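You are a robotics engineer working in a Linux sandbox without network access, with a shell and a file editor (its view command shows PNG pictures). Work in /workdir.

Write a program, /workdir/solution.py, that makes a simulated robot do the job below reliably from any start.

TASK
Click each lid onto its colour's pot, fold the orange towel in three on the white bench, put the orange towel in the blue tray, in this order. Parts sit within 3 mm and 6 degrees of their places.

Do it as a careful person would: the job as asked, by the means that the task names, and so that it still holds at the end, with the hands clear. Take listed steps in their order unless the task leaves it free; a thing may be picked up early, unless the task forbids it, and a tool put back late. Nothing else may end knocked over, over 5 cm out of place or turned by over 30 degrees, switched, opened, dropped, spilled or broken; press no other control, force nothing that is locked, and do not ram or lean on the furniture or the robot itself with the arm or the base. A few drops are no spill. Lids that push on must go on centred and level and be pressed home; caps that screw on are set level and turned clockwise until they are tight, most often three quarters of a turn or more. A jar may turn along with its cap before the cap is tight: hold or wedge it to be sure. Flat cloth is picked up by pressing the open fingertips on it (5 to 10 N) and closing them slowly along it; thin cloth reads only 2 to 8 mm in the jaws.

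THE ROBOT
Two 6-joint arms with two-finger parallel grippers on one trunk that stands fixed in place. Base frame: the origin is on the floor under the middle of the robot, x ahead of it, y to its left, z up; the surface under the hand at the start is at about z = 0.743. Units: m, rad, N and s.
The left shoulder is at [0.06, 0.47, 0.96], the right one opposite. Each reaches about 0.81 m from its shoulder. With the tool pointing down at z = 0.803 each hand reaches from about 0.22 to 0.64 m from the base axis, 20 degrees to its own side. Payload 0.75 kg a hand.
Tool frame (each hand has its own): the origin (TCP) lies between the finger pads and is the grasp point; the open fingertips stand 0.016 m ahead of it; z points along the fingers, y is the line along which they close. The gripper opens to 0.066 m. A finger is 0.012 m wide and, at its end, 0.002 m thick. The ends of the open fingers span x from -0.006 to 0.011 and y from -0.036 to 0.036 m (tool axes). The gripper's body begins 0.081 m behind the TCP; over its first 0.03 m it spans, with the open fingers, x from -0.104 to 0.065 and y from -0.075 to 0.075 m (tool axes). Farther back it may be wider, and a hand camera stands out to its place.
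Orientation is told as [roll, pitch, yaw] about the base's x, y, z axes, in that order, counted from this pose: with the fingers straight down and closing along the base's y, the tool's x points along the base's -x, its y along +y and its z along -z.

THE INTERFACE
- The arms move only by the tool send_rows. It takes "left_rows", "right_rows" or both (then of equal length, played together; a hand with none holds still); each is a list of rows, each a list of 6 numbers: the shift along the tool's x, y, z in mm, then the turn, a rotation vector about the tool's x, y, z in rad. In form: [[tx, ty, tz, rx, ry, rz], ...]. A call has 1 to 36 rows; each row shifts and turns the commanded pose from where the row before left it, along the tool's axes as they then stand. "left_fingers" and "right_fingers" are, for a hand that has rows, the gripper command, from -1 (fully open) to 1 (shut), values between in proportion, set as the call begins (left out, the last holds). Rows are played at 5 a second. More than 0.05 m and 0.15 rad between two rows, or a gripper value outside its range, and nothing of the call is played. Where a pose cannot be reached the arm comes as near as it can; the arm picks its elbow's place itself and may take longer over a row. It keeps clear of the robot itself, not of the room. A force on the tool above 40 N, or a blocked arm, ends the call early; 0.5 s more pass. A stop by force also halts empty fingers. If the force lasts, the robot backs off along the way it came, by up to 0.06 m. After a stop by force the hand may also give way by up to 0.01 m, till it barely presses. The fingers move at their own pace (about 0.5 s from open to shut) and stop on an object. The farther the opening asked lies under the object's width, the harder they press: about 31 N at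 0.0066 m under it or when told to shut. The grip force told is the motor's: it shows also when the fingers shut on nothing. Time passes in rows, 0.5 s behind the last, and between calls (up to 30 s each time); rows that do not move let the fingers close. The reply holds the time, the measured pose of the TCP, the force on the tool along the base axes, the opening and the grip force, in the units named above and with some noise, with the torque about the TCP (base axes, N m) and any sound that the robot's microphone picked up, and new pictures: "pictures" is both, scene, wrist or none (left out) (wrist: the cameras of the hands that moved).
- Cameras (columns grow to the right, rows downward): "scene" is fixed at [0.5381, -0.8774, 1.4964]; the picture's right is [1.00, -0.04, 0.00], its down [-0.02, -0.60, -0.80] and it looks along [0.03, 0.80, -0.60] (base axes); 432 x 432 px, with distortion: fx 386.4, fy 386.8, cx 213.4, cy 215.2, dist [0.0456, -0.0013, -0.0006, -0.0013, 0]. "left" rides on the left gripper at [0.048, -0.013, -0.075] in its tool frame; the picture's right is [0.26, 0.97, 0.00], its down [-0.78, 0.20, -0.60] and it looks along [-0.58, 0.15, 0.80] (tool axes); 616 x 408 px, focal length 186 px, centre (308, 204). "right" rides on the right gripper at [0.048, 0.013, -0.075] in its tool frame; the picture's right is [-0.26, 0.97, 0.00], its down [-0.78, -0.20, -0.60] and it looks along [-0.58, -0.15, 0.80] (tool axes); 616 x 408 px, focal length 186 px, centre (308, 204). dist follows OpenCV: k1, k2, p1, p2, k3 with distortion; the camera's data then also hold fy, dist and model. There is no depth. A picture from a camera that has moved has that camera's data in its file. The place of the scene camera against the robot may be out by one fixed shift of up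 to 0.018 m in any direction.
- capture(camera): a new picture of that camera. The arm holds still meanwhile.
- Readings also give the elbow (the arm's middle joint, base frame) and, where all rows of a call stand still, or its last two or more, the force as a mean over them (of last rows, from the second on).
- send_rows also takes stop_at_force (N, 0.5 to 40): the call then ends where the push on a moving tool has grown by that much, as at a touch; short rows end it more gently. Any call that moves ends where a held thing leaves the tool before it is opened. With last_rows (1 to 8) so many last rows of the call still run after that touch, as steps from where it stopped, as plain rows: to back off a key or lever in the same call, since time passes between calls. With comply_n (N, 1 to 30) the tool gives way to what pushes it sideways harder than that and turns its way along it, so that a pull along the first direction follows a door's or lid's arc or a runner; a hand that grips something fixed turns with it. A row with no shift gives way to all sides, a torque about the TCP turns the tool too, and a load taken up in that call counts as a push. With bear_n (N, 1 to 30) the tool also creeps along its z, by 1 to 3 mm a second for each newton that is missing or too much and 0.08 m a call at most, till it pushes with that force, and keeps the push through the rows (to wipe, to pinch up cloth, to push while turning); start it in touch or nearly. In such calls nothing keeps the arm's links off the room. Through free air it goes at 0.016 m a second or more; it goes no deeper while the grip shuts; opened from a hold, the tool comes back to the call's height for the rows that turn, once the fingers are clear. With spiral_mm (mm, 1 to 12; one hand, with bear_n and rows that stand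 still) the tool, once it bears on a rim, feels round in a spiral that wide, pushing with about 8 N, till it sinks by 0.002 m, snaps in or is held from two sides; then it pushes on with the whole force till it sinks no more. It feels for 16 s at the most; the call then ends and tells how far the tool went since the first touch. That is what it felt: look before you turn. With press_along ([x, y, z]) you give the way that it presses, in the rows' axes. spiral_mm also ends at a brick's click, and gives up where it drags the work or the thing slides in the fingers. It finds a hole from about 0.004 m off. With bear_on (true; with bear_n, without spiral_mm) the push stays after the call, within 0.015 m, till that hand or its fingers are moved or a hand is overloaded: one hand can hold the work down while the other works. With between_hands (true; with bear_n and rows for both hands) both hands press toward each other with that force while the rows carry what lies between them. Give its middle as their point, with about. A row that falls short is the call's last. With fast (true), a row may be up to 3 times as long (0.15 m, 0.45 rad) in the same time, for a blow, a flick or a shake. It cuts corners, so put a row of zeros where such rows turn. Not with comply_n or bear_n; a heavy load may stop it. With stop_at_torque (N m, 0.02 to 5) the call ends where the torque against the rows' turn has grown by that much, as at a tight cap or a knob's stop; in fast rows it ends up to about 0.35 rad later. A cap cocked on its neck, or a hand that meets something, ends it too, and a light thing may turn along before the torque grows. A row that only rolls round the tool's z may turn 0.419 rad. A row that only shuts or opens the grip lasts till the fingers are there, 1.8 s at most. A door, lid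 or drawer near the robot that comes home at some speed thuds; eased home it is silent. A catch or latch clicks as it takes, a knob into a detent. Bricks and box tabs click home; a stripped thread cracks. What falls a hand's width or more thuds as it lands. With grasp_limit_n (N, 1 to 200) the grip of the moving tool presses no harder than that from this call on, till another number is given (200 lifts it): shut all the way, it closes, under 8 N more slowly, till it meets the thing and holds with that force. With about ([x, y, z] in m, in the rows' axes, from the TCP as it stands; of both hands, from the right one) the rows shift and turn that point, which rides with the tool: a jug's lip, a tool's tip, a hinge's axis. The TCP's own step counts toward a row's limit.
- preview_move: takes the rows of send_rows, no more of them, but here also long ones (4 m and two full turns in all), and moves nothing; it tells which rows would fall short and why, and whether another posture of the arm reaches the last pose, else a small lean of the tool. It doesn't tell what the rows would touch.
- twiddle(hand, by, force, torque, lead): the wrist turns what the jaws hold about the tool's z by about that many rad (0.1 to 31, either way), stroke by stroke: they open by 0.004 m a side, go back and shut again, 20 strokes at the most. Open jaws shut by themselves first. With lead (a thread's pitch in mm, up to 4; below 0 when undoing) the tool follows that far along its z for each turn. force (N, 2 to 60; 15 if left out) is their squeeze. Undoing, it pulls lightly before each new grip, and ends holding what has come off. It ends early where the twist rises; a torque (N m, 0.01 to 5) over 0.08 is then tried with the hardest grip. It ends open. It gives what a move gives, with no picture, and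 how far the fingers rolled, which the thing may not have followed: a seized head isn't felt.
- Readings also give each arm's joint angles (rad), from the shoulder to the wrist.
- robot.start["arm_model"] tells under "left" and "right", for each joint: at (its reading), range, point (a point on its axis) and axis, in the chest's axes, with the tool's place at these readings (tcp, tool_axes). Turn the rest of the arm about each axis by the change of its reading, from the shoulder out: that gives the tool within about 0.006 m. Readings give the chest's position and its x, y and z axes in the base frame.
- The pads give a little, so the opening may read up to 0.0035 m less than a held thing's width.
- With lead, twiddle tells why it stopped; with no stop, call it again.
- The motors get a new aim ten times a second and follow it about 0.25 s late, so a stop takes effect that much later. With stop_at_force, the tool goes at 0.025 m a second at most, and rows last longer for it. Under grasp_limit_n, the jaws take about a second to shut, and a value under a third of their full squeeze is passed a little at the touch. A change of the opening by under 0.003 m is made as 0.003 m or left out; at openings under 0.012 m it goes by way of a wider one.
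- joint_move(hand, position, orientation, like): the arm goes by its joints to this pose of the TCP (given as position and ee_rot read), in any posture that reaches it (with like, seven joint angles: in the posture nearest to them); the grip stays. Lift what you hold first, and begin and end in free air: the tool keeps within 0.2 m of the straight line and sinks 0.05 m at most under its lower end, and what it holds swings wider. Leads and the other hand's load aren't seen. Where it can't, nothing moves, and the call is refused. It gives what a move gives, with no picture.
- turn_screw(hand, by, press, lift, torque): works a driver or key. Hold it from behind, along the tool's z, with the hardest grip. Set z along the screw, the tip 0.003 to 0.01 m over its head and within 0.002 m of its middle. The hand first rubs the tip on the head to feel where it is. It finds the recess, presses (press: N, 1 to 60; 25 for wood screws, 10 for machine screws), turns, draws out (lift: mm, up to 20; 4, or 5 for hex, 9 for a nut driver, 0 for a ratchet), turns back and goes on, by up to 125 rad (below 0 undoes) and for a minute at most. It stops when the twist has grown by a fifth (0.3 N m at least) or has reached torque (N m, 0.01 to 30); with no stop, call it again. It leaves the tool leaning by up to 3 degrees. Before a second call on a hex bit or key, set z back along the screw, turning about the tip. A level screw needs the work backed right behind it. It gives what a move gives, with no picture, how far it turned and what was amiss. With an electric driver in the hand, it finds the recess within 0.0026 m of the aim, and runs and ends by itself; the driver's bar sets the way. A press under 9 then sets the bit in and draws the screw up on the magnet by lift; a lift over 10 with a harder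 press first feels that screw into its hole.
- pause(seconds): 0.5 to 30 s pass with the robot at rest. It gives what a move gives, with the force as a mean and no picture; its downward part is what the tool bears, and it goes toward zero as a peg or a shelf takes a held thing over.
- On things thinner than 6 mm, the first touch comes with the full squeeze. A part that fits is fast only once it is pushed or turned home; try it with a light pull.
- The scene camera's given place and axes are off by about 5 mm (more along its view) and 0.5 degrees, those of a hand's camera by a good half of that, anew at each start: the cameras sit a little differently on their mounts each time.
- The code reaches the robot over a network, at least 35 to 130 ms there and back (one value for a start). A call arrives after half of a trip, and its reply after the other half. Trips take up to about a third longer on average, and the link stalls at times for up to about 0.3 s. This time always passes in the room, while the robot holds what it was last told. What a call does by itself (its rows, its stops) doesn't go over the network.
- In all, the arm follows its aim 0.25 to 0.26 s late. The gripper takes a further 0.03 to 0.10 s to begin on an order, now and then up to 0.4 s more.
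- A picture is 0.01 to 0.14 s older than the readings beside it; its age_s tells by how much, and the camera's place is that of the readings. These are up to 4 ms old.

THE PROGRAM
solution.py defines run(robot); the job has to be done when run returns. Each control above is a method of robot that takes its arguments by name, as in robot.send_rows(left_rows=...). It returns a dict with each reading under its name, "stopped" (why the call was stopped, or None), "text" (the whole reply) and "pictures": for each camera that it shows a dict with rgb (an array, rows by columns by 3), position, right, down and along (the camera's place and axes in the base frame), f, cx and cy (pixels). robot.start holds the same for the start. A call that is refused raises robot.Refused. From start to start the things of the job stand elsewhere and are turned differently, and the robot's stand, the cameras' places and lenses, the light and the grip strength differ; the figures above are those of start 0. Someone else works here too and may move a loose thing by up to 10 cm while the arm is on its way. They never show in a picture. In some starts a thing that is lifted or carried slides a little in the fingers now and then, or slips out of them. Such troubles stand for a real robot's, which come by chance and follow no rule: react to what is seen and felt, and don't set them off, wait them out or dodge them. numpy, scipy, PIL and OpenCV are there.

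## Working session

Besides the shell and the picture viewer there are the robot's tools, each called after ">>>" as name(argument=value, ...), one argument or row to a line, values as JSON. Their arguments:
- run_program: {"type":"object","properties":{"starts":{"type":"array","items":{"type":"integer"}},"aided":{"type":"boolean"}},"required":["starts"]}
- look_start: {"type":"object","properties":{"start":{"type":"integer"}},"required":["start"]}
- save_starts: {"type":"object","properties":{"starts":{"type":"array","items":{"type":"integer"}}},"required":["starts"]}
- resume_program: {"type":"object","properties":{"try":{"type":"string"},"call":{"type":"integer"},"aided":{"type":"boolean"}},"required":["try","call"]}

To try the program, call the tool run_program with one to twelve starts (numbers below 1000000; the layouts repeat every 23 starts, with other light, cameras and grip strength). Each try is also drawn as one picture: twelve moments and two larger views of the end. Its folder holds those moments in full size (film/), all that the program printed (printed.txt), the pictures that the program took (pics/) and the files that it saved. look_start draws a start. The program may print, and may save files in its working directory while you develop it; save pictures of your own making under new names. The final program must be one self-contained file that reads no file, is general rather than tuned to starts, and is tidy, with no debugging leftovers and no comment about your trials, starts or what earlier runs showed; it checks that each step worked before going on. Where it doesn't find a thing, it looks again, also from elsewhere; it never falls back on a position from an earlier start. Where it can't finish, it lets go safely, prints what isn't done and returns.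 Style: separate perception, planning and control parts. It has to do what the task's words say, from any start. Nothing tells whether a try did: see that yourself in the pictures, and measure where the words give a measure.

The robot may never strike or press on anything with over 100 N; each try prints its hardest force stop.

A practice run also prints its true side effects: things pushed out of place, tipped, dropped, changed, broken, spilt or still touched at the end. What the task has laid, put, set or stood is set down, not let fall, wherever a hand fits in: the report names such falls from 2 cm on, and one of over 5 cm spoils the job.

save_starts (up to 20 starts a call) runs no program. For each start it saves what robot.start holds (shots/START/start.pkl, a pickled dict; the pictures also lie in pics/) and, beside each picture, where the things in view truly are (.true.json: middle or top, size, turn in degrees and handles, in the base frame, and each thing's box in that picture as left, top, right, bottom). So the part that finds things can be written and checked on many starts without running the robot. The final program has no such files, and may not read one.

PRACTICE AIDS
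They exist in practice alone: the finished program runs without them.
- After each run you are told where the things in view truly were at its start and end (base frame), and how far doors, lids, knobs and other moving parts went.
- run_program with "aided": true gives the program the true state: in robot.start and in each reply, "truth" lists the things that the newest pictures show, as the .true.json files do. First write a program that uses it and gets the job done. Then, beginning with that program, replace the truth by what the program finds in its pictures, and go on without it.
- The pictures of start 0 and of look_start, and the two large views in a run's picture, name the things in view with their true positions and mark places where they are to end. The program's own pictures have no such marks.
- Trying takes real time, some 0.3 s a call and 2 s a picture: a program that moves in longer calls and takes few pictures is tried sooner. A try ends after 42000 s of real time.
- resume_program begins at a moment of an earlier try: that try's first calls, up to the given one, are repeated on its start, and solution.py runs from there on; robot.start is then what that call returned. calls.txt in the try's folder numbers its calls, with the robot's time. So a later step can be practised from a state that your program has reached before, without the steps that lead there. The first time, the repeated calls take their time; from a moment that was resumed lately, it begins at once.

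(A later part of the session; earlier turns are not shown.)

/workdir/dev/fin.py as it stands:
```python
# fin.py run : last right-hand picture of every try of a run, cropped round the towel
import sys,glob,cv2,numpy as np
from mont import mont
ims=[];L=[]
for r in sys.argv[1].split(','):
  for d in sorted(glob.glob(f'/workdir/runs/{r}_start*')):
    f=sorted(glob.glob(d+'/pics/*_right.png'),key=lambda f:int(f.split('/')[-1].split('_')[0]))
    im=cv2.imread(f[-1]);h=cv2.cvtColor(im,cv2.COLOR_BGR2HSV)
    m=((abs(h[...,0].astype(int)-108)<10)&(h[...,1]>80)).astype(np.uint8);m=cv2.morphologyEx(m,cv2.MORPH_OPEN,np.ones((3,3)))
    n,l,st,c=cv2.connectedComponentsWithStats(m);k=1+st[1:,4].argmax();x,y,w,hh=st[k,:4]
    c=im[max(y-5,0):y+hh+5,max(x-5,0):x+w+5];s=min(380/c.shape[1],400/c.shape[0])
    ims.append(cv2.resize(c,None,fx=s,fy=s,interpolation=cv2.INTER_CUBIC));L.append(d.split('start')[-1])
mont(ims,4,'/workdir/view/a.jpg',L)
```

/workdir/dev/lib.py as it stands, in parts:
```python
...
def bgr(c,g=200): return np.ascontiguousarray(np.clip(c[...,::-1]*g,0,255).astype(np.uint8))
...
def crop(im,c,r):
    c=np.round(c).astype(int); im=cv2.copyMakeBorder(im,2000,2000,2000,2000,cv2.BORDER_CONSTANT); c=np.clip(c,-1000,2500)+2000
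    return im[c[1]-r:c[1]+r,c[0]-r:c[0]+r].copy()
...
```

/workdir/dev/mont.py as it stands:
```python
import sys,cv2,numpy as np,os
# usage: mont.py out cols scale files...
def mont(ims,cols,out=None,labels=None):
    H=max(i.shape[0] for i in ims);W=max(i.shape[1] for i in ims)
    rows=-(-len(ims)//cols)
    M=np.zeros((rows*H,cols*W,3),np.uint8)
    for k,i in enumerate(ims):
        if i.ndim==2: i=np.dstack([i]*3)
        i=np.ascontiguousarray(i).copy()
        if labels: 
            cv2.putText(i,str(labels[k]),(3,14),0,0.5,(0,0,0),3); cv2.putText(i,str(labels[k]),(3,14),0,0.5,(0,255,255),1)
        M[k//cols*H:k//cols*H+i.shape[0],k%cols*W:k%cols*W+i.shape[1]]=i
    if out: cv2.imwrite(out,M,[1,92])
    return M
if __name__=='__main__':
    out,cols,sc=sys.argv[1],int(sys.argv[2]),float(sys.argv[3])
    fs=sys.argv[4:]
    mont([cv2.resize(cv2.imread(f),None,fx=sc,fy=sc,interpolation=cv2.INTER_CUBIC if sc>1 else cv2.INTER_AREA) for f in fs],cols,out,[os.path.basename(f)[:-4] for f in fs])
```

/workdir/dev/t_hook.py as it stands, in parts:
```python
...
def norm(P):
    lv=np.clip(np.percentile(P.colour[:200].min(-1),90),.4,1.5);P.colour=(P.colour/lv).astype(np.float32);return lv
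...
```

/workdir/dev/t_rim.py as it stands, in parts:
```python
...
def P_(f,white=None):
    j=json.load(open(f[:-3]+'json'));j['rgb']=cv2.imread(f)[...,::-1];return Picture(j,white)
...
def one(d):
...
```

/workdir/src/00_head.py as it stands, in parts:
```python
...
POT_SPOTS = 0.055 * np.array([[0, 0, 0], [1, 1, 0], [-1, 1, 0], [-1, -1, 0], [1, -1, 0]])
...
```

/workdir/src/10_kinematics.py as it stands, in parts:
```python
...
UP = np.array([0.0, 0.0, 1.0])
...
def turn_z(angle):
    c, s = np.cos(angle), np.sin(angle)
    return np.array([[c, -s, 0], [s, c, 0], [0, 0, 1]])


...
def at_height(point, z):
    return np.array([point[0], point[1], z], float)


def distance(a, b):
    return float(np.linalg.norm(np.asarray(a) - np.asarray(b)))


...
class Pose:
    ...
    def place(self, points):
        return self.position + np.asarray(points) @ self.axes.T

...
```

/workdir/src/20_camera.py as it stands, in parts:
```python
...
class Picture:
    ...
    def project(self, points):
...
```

>>> run_program(
  starts=[361,362,363,364,365,366,367,368,369,370,371,372],
)

```text
start 361: the program ran to its end; ended at 1107 s after 558 calls; force stops 0; side effects: none; picture: runs/061_start361/film.png
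truly, at the start (base frame, m): paint pot block middle [0.665, 0.34, 0.775], turned 72.0 degrees; purple pot lid middle [0.447, 0.333, 0.756], turned -172.0 degrees; green pot lid middle [0.376, 0.488, 0.756], turned -89.0 degrees; yellow pot lid middle [0.305, 0.178, 0.756], turned -7.0 degrees; red pot lid middle [0.439, 0.205, 0.756], turned 40.0 degrees; blue pot lid middle [0.461, 0.461, 0.756], turned 88.0 degrees; orange towel middle [0.433, 0.044, 0.767], its own corners [[0.346, 0.049, 0.749], [0.46, 0.143, 0.749], [0.52, 0.077, 0.749], [0.426, -0.099, 0.751]], 29% lying open; white bench top [0.584, 0.079, 0.748], turned -92.0 degrees; blue tray top [0.453, -0.287, 0.752], turned -92.0 degrees; blue tray middle [0.453, -0.287, 0.766], turned -92.0 degrees
truly, at the end (base frame, m): paint pot block middle [0.668, 0.34, 0.775], turned 71.0 degrees; purple pot lid middle [0.598, 0.306, 0.797], turned -170.0 degrees; green pot lid middle [0.634, 0.41, 0.797], turned -100.0 degrees; yellow pot lid middle [0.702, 0.27, 0.797], turned -21.0 degrees; red pot lid middle [0.738, 0.374, 0.797], turned 98.0 degrees; blue pot lid middle [0.668, 0.34, 0.797], turned 76.0 degrees; orange towel middle [0.44, -0.295, 0.759], its own corners [[0.319, -0.334, 0.755], [0.577, -0.342, 0.755], [0.582, -0.241, 0.774], [0.311, -0.235, 0.765]], 32% lying open; white bench top [0.584, 0.079, 0.748], turned -92.0 degrees; blue tray top [0.453, -0.291, 0.752], turned -92.0 degrees; blue tray middle [0.453, -0.291, 0.766], turned -92.0 degrees

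start 362: the program ran to its end; ended at 1049 s after 506 calls; force stops 0; side effects: none; picture: runs/061_start362/film.png
truly, at the start (base frame, m): paint pot block middle [0.633, 0.457, 0.77], turned -110.0 degrees; purple pot lid middle [0.487, 0.587, 0.751], turned -149.0 degrees; green pot lid middle [0.352, 0.141, 0.751], turned 144.0 degrees; yellow pot lid middle [0.555, 0.301, 0.751], turned -118.0 degrees; red pot lid middle [0.316, 0.473, 0.751], turned 7.0 degrees; blue pot lid middle [0.383, 0.362, 0.751], turned -23.0 degrees; orange towel middle [0.468, 0.052, 0.76], its own corners [[0.375, 0.087, 0.744], [0.514, 0.142, 0.744], [0.546, 0.079, 0.744], [0.403, -0.088, 0.745]], 29% lying open; white bench top [0.582, 0.085, 0.743], turned -95.0 degrees; blue tray top [0.431, -0.273, 0.747], turned -95.0 degrees; blue tray middle [0.431, -0.273, 0.76], turned -95.0 degrees
truly, at the end (base frame, m): paint pot block middle [0.646, 0.458, 0.77], turned -111.0 degrees; purple pot lid middle [0.717, 0.49, 0.792], turned -161.0 degrees; green pot lid middle [0.678, 0.387, 0.792], turned -176.0 degrees; yellow pot lid middle [0.614, 0.529, 0.792], turned -95.0 degrees; red pot lid middle [0.575, 0.427, 0.792], turned -4.0 degrees; blue pot lid middle [0.646, 0.458, 0.792], turned -8.0 degrees; orange towel middle [0.438, -0.263, 0.753], its own corners [[0.293, -0.326, 0.75], [0.575, -0.32, 0.748], [0.573, -0.202, 0.753], [0.307, -0.242, 0.748]], 33% lying open; white bench top [0.582, 0.085, 0.743], turned -95.0 degrees; blue tray top [0.431, -0.273, 0.747], turned -95.0 degrees; blue tray middle [0.431, -0.273, 0.76], turned -95.0 degrees

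start 363: the program ran to its end; ended at 455 s after 280 calls; force stops 0; side effects: none; picture: runs/061_start363/film.png
truly, at the start (base frame, m): paint pot block middle [0.615, 0.428, 0.768], turned -179.0 degrees; purple pot lid middle [0.409, 0.281, 0.749], turned 98.0 degrees; green pot lid middle [0.605, 0.119, 0.749], turned 22.0 degrees; yellow pot lid middle [0.404, 0.196, 0.749], turned -47.0 degrees; red pot lid middle [0.266, 0.208, 0.749], turned 161.0 degrees; blue pot lid middle [0.364, 0.406, 0.749], turned 166.0 degrees; orange towel middle [0.514, -0.018, 0.76], its own corners [[0.426, 0.039, 0.743], [0.574, 0.061, 0.741], [0.593, -0.016, 0.741], [0.448, -0.148, 0.743]], 28% lying open; white bench top [0.562, 0.007, 0.741], turned -96.0 degrees; blue tray top [0.405, -0.348, 0.745], turned -96.0 degrees; blue tray middle [0.405, -0.348, 0.758], turned -96.0 degrees
truly, at the end (base frame, m): paint pot block middle [0.617, 0.428, 0.768], turned -179.0 degrees; purple pot lid middle [0.674, 0.374, 0.79], turned 117.0 degrees; green pot lid middle [0.564, 0.371, 0.79], turned 17.0 degrees; yellow pot lid middle [0.671, 0.484, 0.79], turned -6.0 degrees; red pot lid middle [0.561, 0.481, 0.79], turned -152.0 degrees; blue pot lid middle [0.617, 0.428, 0.79], turned 176.0 degrees; orange towel middle [0.411, -0.347, 0.749], its own corners [[0.281, -0.287, 0.748], [0.548, -0.333, 0.747], [0.537, -0.434, 0.745], [0.263, -0.39, 0.751]], 35% lying open; white bench top [0.562, 0.007, 0.741], turned -96.0 degrees; blue tray top [0.405, -0.348, 0.745], turned -96.0 degrees; blue tray middle [0.405, -0.348, 0.758], turned -96.0 degrees

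start 364: the program ran to its end; ended at 982 s after 494 calls; force stops 0; side effects: none; picture: runs/061_start364/film.png
truly, at the start (base frame, m): paint pot block middle [0.711, 0.432, 0.776], turned 78.0 degrees; purple pot lid middle [0.554, 0.589, 0.757], turned 20.0 degrees; green pot lid middle [0.557, 0.281, 0.757], turned -137.0 degrees; yellow pot lid middle [0.386, 0.393, 0.757], turned -159.0 degrees; red pot lid middle [0.376, 0.521, 0.757], turned 114.0 degrees; blue pot lid middle [0.466, 0.223, 0.757], turned -5.0 degrees; orange towel middle [0.536, 0.088, 0.768], its own corners [[0.435, 0.112, 0.753], [0.56, 0.201, 0.75], [0.63, 0.113, 0.75], [0.525, -0.069, 0.75]], 32% lying open; white bench top [0.603, 0.093, 0.749], turned -95.0 degrees; blue tray top [0.451, -0.265, 0.753], turned -95.0 degrees; blue tray middle [0.451, -0.265, 0.766], turned -95.0 degrees
truly, at the end (base frame, m): paint pot block middle [0.712, 0.433, 0.776], turned 78.0 degrees; purple pot lid middle [0.646, 0.391, 0.798], turned -4.0 degrees; green pot lid middle [0.669, 0.498, 0.798], turned -115.0 degrees; yellow pot lid middle [0.754, 0.368, 0.798], turned -113.0 degrees; red pot lid middle [0.777, 0.475, 0.798], turned 150.0 degrees; blue pot lid middle [0.712, 0.433, 0.798], turned 52.0 degrees; orange towel middle [0.452, -0.275, 0.759], its own corners [[0.317, -0.342, 0.77], [0.596, -0.318, 0.774], [0.593, -0.241, 0.762], [0.315, -0.238, 0.759]], 36% lying open; white bench top [0.603, 0.093, 0.749], turned -95.0 degrees; blue tray top [0.451, -0.265, 0.753], turned -95.0 degrees; blue tray middle [0.451, -0.265, 0.766], turned -95.0 degrees

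start 365: the program ran to its end; ended at 3181 s after 1374 calls; force stops 0; side effects: none; picture: runs/061_start365/film.png
truly, at the start (base frame, m): paint pot block middle [0.645, 0.388, 0.767], turned -6.0 degrees; purple pot lid middle [0.294, 0.403, 0.748], turned -120.0 degrees; green pot lid middle [0.35, 0.296, 0.748], turned -63.0 degrees; yellow pot lid middle [0.286, 0.191, 0.748], turned 69.0 degrees; red pot lid middle [0.497, 0.164, 0.748], turned 40.0 degrees; blue pot lid middle [0.448, 0.502, 0.748], turned -178.0 degrees; orange towel middle [0.409, 0.006, 0.759], its own corners [[0.313, 0.03, 0.741], [0.443, 0.102, 0.741], [0.494, 0.029, 0.741], [0.366, -0.137, 0.743]], 29% lying open; white bench top [0.568, 0.062, 0.74], turned -91.0 degrees; blue tray top [0.444, -0.307, 0.744], turned -91.0 degrees; blue tray middle [0.444, -0.307, 0.758], turned -91.0 degrees
truly, at the end (base frame, m): paint pot block middle [0.659, 0.386, 0.767], turned -6.0 degrees; purple pot lid middle [0.61, 0.446, 0.789], turned -103.0 degrees; green pot lid middle [0.719, 0.435, 0.789], turned 13.0 degrees; yellow pot lid middle [0.598, 0.337, 0.789], turned 107.0 degrees; red pot lid middle [0.708, 0.326, 0.789], turned 65.0 degrees; blue pot lid middle [0.659, 0.386, 0.789], turned 170.0 degrees; orange towel middle [0.446, -0.328, 0.749], its own corners [[0.323, -0.264, 0.766], [0.584, -0.316, 0.747], [0.585, -0.399, 0.759], [0.312, -0.348, 0.775]], 35% lying open; white bench top [0.568, 0.062, 0.74], turned -91.0 degrees; blue tray top [0.444, -0.312, 0.744], turned -91.0 degrees; blue tray middle [0.444, -0.312, 0.758], turned -91.0 degrees

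start 366: the program ran to its end; ended at 696 s after 374 calls; force stops 0; side effects: none; picture: runs/061_start366/film.png
truly, at the start (base frame, m): paint pot block middle [0.472, 0.354, 0.772], turned 14.0 degrees; purple pot lid middle [0.289, 0.206, 0.753], turned 35.0 degrees; green pot lid middle [0.395, 0.54, 0.753], turned 0.0 degrees; yellow pot lid middle [0.332, 0.079, 0.753], turned 151.0 degrees; red pot lid middle [0.556, 0.105, 0.753], turned 86.0 degrees; blue pot lid middle [0.303, 0.348, 0.753], turned -86.0 degrees; orange towel middle [0.484, 0.031, 0.764], its own corners [[0.389, 0.053, 0.746], [0.529, 0.119, 0.746], [0.569, 0.04, 0.746], [0.459, -0.105, 0.751]], 28% lying open; white bench top [0.581, 0.003, 0.745], turned -93.0 degrees; blue tray top [0.442, -0.36, 0.749], turned -93.0 degrees; blue tray middle [0.442, -0.36, 0.763], turned -93.0 degrees
truly, at the end (base frame, m): paint pot block middle [0.472, 0.354, 0.772], turned 14.0 degrees; purple pot lid middle [0.406, 0.395, 0.795], turned 69.0 degrees; green pot lid middle [0.513, 0.421, 0.795], turned -34.0 degrees; yellow pot lid middle [0.432, 0.288, 0.795], turned -180.0 degrees; red pot lid middle [0.539, 0.314, 0.795], turned 104.0 degrees; blue pot lid middle [0.472, 0.354, 0.795], turned -74.0 degrees; orange towel middle [0.451, -0.36, 0.753], its own corners [[0.594, -0.309, 0.754], [0.305, -0.312, 0.754], [0.314, -0.424, 0.772], [0.591, -0.418, 0.755]], 36% lying open; white bench top [0.581, 0.003, 0.745], turned -93.0 degrees; blue tray top [0.442, -0.36, 0.749], turned -93.0 degrees; blue tray middle [0.442, -0.36, 0.763], turned -93.0 degrees

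start 367: the program ran to its end; ended at 672 s after 351 calls; force stops 1, the hardest at 40 N; side effects: none; picture: runs/061_start367/film.png
truly, at the start (base frame, m): paint pot block middle [0.577, 0.715, 0.777], turned 160.0 degrees; purple pot lid middle [0.313, 0.555, 0.758], turned -96.0 degrees; green pot lid middle [0.355, 0.851, 0.758], turned 125.0 degrees; yellow pot lid middle [0.385, 0.577, 0.758], turned -86.0 degrees; red pot lid middle [0.585, 0.513, 0.758], turned 170.0 degrees; blue pot lid middle [0.379, 0.759, 0.758], turned -20.0 degrees; orange towel middle [0.548, 0.26, 0.77], its own corners [[0.463, 0.331, 0.751], [0.61, 0.33, 0.751], [0.618, 0.253, 0.751], [0.489, 0.138, 0.751]], 26% lying open; white bench top [0.599, 0.323, 0.75], turned -88.0 degrees; blue tray top [0.491, -0.051, 0.754], turned -88.0 degrees; blue tray middle [0.491, -0.051, 0.767], turned -88.0 degrees
truly, at the end (base frame, m): paint pot block middle [0.582, 0.717, 0.777], turned 160.0 degrees; purple pot lid middle [0.616, 0.647, 0.799], turned -97.0 degrees; green pot lid middle [0.512, 0.684, 0.799], turned 38.0 degrees; yellow pot lid middle [0.653, 0.75, 0.799], turned -124.0 degrees; red pot lid middle [0.549, 0.787, 0.799], turned -162.0 degrees; blue pot lid middle [0.582, 0.717, 0.799], turned -37.0 degrees; orange towel middle [0.501, -0.051, 0.759], its own corners [[0.354, -0.001, 0.766], [0.642, 0.002, 0.757], [0.639, -0.127, 0.755], [0.364, -0.112, 0.774]], 36% lying open; white bench top [0.599, 0.323, 0.75], turned -88.0 degrees; blue tray top [0.495, -0.049, 0.754], turned -88.0 degrees; yellow t-shirt middle [0.562, -0.783, 0.752], its own corners (two of the hem, then the upper outer ends) [[0.325, -0.624, 0.752], [0.336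, -0.957, 0.752], [0.685, -1.031, 0.753], [0.668, -0.527, 0.753]], the middle of its top edge [0.765, -0.776, 0.752], 100% lying open

start 368: the program ran to its end; ended at 1975 s after 932 calls; force stops 0; side effects: none; picture: runs/061_start368/film.png
truly, at the start (base frame, m): paint pot block middle [0.592, 0.523, 0.776], turned -75.0 degrees; purple pot lid middle [0.416, 0.462, 0.757], turned -50.0 degrees; green pot lid middle [0.327, 0.465, 0.757], turned -26.0 degrees; yellow pot lid middle [0.294, 0.317, 0.757], turned -70.0 degrees; red pot lid middle [0.44, 0.262, 0.757], turned -49.0 degrees; blue pot lid middle [0.326, 0.645, 0.757], turned -100.0 degrees; orange towel middle [0.41, 0.078, 0.77], its own corners [[0.346, 0.13, 0.75], [0.428, 0.164, 0.776], [0.502, 0.104, 0.75], [0.349, -0.019, 0.75]], 22% lying open; white bench top [0.574, 0.157, 0.749], turned -89.0 degrees; blue tray top [0.46, -0.215, 0.753], turned -89.0 degrees; blue tray middle [0.46, -0.215, 0.767], turned -89.0 degrees
truly, at the end (base frame, m): paint pot block middle [0.6, 0.522, 0.776], turned -73.0 degrees; purple pot lid middle [0.636, 0.591, 0.798], turned -36.0 degrees; green pot lid middle [0.669, 0.486, 0.798], turned 3.0 degrees; yellow pot lid middle [0.531, 0.559, 0.798], turned -25.0 degrees; red pot lid middle [0.564, 0.454, 0.798], turned -22.0 degrees; blue pot lid middle [0.6, 0.522, 0.798], turned -128.0 degrees; orange towel middle [0.467, -0.211, 0.759], its own corners [[0.336, -0.294, 0.767], [0.598, -0.235, 0.783], [0.612, -0.156, 0.755], [0.331, -0.173, 0.769]], 34% lying open; white bench top [0.574, 0.157, 0.749], turned -89.0 degrees; blue tray top [0.461, -0.221, 0.753], turned -88.0 degrees; blue tray middle [0.461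, -0.221, 0.767], turned -88.0 degrees

start 369: the program ran to its end; ended at 459 s after 277 calls; force stops 0; side effects: none; picture: runs/061_start369/film.png
truly, at the start (base frame, m): paint pot block middle [0.583, 0.497, 0.769], turned 120.0 degrees; purple pot lid middle [0.535, 0.299, 0.75], turned -33.0 degrees; green pot lid middle [0.413, 0.479, 0.75], turned 127.0 degrees; yellow pot lid middle [0.374, 0.105, 0.75], turned 80.0 degrees; red pot lid middle [0.375, 0.264, 0.75], turned 160.0 degrees; blue pot lid middle [0.318, 0.378, 0.75], turned 107.0 degrees; orange towel middle [0.507, 0.033, 0.762], its own corners [[0.406, 0.058, 0.743], [0.479, 0.111, 0.77], [0.579, 0.072, 0.743], [0.485, -0.117, 0.744]], 25% lying open; white bench top [0.602, 0.08, 0.742], turned -88.0 degrees; blue tray top [0.494, -0.294, 0.746], turned -88.0 degrees; blue tray middle [0.494, -0.294, 0.76], turned -88.0 degrees
truly, at the end (base frame, m): paint pot block middle [0.586, 0.497, 0.769], turned 120.0 degrees; purple pot lid middle [0.566, 0.422, 0.791], turned -19.0 degrees; green pot lid middle [0.511, 0.517, 0.791], turned 133.0 degrees; yellow pot lid middle [0.661, 0.477, 0.791], turned 129.0 degrees; red pot lid middle [0.606, 0.572, 0.791], turned -156.0 degrees; blue pot lid middle [0.586, 0.497, 0.791], turned 130.0 degrees; orange towel middle [0.501, -0.295, 0.751], its own corners [[0.351, -0.256, 0.754], [0.638, -0.247, 0.749], [0.655, -0.321, 0.757], [0.379, -0.367, 0.764]], 35% lying open; white bench top [0.602, 0.08, 0.742], turned -88.0 degrees; blue tray top [0.494, -0.294, 0.746], turned -88.0 degrees; blue tray middle [0.494, -0.294, 0.76], turned -88.0 degrees

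start 370: the program ran to its end; ended at 2375 s after 1047 calls; force stops 0; side effects: none; picture: runs/061_start370/film.png
truly, at the start (base frame, m): paint pot block middle [0.54, 0.274, 0.776], turned -91.0 degrees; purple pot lid middle [0.508, 0.126, 0.757], turned -103.0 degrees; green pot lid middle [0.362, 0.265, 0.757], turned 30.0 degrees; yellow pot lid middle [0.417, 0.475, 0.757], turned 159.0 degrees; red pot lid middle [0.33, 0.155, 0.757], turned 84.0 degrees; blue pot lid middle [0.35, 0.382, 0.757], turned 164.0 degrees; orange towel middle [0.487, -0.022, 0.766], its own corners [[0.399, 0.019, 0.75], [0.537, 0.068, 0.75], [0.558, 0.0, 0.75], [0.423, -0.143, 0.751]], 27% lying open; white bench top [0.572, 0.022, 0.749], turned -94.0 degrees; blue tray top [0.426, -0.339, 0.753], turned -94.0 degrees; blue tray middle [0.426, -0.339, 0.767], turned -94.0 degrees
truly, at the end (base frame, m): paint pot block middle [0.553, 0.278, 0.776], turned -87.0 degrees; purple pot lid middle [0.605, 0.336, 0.798], turned -78.0 degrees; green pot lid middle [0.611, 0.226, 0.798], turned 41.0 degrees; yellow pot lid middle [0.495, 0.33, 0.798], turned 144.0 degrees; red pot lid middle [0.501, 0.22, 0.798], turned 104.0 degrees; blue pot lid middle [0.553, 0.278, 0.798], turned 179.0 degrees; orange towel middle [0.434, -0.343, 0.761], its own corners [[0.285, -0.282, 0.765], [0.557, -0.313, 0.768], [0.566, -0.406, 0.764], [0.313, -0.394, 0.768]], 31% lying open; white bench top [0.572, 0.022, 0.749], turned -94.0 degrees; blue tray top [0.426, -0.34, 0.753], turned -94.0 degrees; blue tray middle [0.426, -0.34, 0.767], turned -94.0 degrees

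start 371: the program ran to its end; ended at 473 s after 288 calls; force stops 0; side effects: none; picture: runs/061_start371/film.png
truly, at the start (base frame, m): paint pot block middle [0.644, 0.385, 0.773], turned -5.0 degrees; purple pot lid middle [0.312, 0.242, 0.754], turned 24.0 degrees; green pot lid middle [0.449, 0.458, 0.754], turned 62.0 degrees; yellow pot lid middle [0.355, 0.417, 0.754], turned -38.0 degrees; red pot lid middle [0.467, 0.259, 0.754], turned 123.0 degrees; blue pot lid middle [0.371, 0.559, 0.754], turned -52.0 degrees; orange towel middle [0.475, 0.085, 0.765], its own corners [[0.388, 0.092, 0.747], [0.488, 0.17, 0.782], [0.559, 0.128, 0.747], [0.499, -0.05, 0.748]], 28% lying open; white bench top [0.573, 0.055, 0.746], turned -91.0 degrees; blue tray top [0.449, -0.314, 0.75], turned -91.0 degrees; blue tray middle [0.449, -0.314, 0.764], turned -91.0 degrees
truly, at the end (base frame, m): paint pot block middle [0.647, 0.385, 0.773], turned -5.0 degrees; purple pot lid middle [0.597, 0.444, 0.796], turned 51.0 degrees; green pot lid middle [0.707, 0.435, 0.796], turned 105.0 degrees; yellow pot lid middle [0.587, 0.335, 0.796], turned -13.0 degrees; red pot lid middle [0.697, 0.325, 0.796], turned 167.0 degrees; blue pot lid middle [0.647, 0.385, 0.796], turned -77.0 degrees; orange towel middle [0.445, -0.315, 0.756], its own corners [[0.302, -0.295, 0.754], [0.564, -0.266, 0.752], [0.581, -0.401, 0.751], [0.3, -0.373, 0.762]], 37% lying open; white bench top [0.573, 0.055, 0.746], turned -91.0 degrees; blue tray top [0.449, -0.314, 0.75], turned -91.0 degrees; blue tray middle [0.449, -0.314, 0.764], turned -91.0 degrees

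start 372: the program ran to its end; ended at 1951 s after 874 calls; force stops 0; side effects: none; picture: runs/061_start372/film.png
truly, at the start (base frame, m): paint pot block middle [0.74, 0.383, 0.764], turned 101.0 degrees; purple pot lid middle [0.364, 0.132, 0.745], turned 177.0 degrees; green pot lid middle [0.468, 0.438, 0.745], turned -175.0 degrees; yellow pot lid middle [0.578, 0.199, 0.745], turned -101.0 degrees; red pot lid middle [0.462, 0.213, 0.745], turned -174.0 degrees; blue pot lid middle [0.475, 0.345, 0.745], turned -57.0 degrees; orange towel middle [0.525, -0.005, 0.757], its own corners [[0.447, 0.045, 0.738], [0.525, 0.08, 0.766], [0.601, 0.005, 0.738], [0.458, -0.092, 0.749]], 25% lying open; white bench top [0.595, 0.03, 0.738], turned -94.0 degrees; blue tray top [0.451, -0.331, 0.741], turned -94.0 degrees; blue tray middle [0.451, -0.331, 0.755], turned -94.0 degrees
truly, at the end (base frame, m): paint pot block middle [0.736, 0.385, 0.764], turned 103.0 degrees; purple pot lid middle [0.694, 0.32, 0.787], turned -102.0 degrees; green pot lid middle [0.67, 0.427, 0.787], turned -150.0 degrees; yellow pot lid middle [0.802, 0.344, 0.787], turned -83.0 degrees; red pot lid middle [0.777, 0.451, 0.787], turned -139.0 degrees; blue pot lid middle [0.736, 0.385, 0.787], turned -4.0 degrees; orange towel middle [0.454, -0.334, 0.746], its own corners [[0.313, -0.281, 0.744], [0.587, -0.314, 0.744], [0.598, -0.396, 0.752], [0.329, -0.377, 0.771]], 35% lying open; white bench top [0.595, 0.03, 0.738], turned -94.0 degrees; blue tray top [0.451, -0.331, 0.741], turned -94.0 degrees; blue tray middle [0.451, -0.331, 0.755], turned -94.0 degrees
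```

```bash
cd /workdir/dev; cat ../runs/061_start*/printed.txt; python fin.py 061
```

```text
(no output)
```

View /workdir/view/a.jpg

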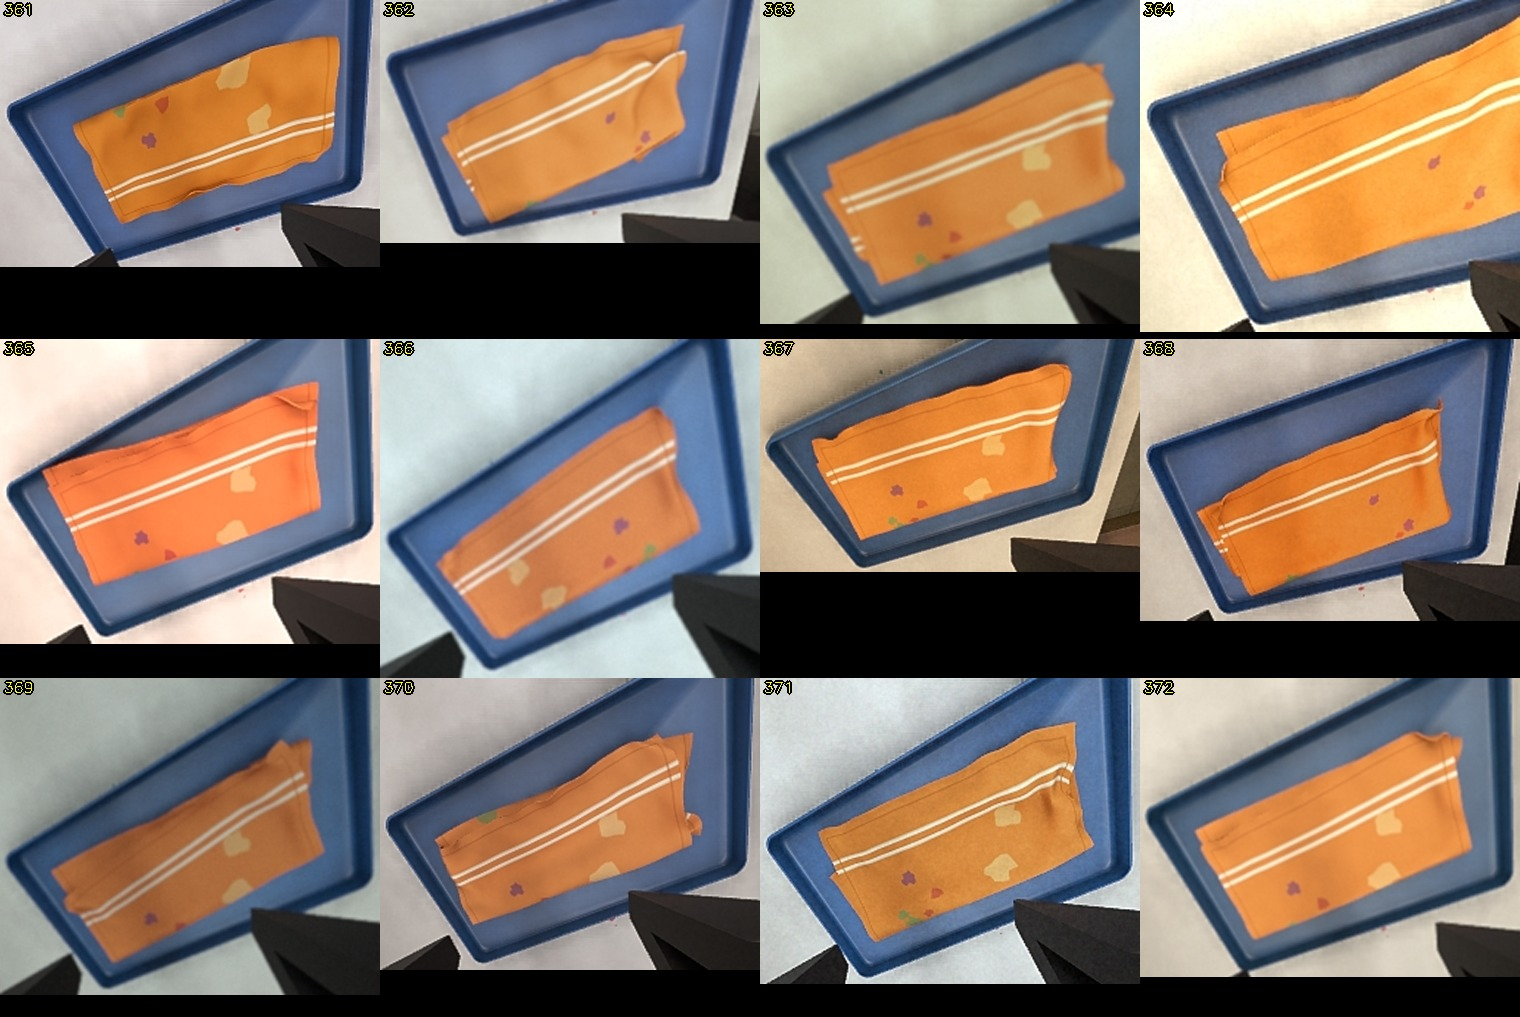

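```bash
cd /workdir; ls -la view/a.jpg; cmp solution.py final_061.py && cmp solution.py runs/061_start361/solution.py && echo same
```

```text
-rw-r--r-- 1 agent agent 300281 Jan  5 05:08 view/a.jpg
same
```

```bash
cd /workdir/dev && cat > t_end.py <<'E'
from t_rim import *
# start: bench z, block xy, yaw, lids (purple green yellow red blue) as told after run 061
D={361:(.748,(.668,.34),71,[(.598,.306,.797),(.634,.41,.797),(.702,.27,.797),(.738,.374,.797),(.668,.34,.797)]),
362:(.743,(.646,.458),-111,[(.717,.49,.792),(.678,.387,.792),(.614,.529,.792),(.575,.427,.792),(.646,.458,.792)]),
363:(.741,(.617,.428),-179,[(.674,.374,.79),(.564,.371,.79),(.671,.484,.79),(.561,.481,.79),(.617,.428,.79)]),
364:(.749,(.712,.433),78,[(.646,.391,.798),(.669,.498,.798),(.754,.368,.798),(.777,.475,.798),(.712,.433,.798)]),
365:(.74,(.659,.386),-6,[(.61,.446,.789),(.719,.435,.789),(.598,.337,.789),(.708,.326,.789),(.659,.386,.789)]),
366:(.745,(.472,.354),14,[(.406,.395,.795),(.513,.421,.795),(.432,.288,.795),(.539,.314,.795),(.472,.354,.795)]),
367:(.75,(.582,.717),160,[(.616,.647,.799),(.512,.684,.799),(.653,.75,.799),(.549,.787,.799),(.582,.717,.799)]),
368:(.749,(.6,.522),-73,[(.636,.591,.798),(.669,.486,.798),(.531,.559,.798),(.564,.454,.798),(.6,.522,.798)]),
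369:(.742,(.586,.497),120,[(.566,.422,.791),(.511,.517,.791),(.661,.477,.791),(.606,.572,.791),(.586,.497,.791)]),
370:(.749,(.553,.278),-87,[(.605,.336,.798),(.611,.226,.798),(.495,.33,.798),(.501,.22,.798),(.553,.278,.798)]),
371:(.746,(.647,.385),-5,[(.597,.444,.796),(.707,.435,.796),(.587,.335,.796),(.697,.325,.796),(.647,.385,.796)]),
372:(.738,(.736,.385),103,[(.694,.32,.787),(.67,.427,.787),(.802,.344,.787),(.777,.451,.787),(.736,.385,.787)])}
ims=[];lab=[]
for s,(z,c,yaw,L) in D.items():
    S=Pose(at_height(c,z+.0492),turn_z(np.radians(yaw))).place(POT_SPOTS);L=np.array(L)
    print(s,'worst lid off its pot (mm):',(np.linalg.norm(L[:,None]-S,axis=-1).min(1).max()*1000).round(1))
    d=f'/workdir/runs/061_start{s}';V=[e for e in one(d) if distance(e[3],P_(e[0]).position)<.4]
    for e in (V[0],V[-1]):
        P=P_(e[0],e[1]);ims.append(cv2.resize(crop(bgr(P.colour),P.project(e[3]+UP*.04)-[0,15],105),(250,250)));lab.append(s)
mont(ims,6,'/workdir/view/a.jpg',lab)
E
python t_end.py
```

```text
361 worst lid off its pot (mm): 0.2
362 worst lid off its pot (mm): 0.7
363 worst lid off its pot (mm): 1.5
364 worst lid off its pot (mm): 0.9
365 worst lid off its pot (mm): 0.6
366 worst lid off its pot (mm): 1.4
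367 worst lid off its pot (mm): 1.2
368 worst lid off its pot (mm): 0.9
369 worst lid off its pot (mm): 0.3
370 worst lid off its pot (mm): 0.3
371 worst lid off its pot (mm): 1.0
372 worst lid off its pot (mm): 1.3
```

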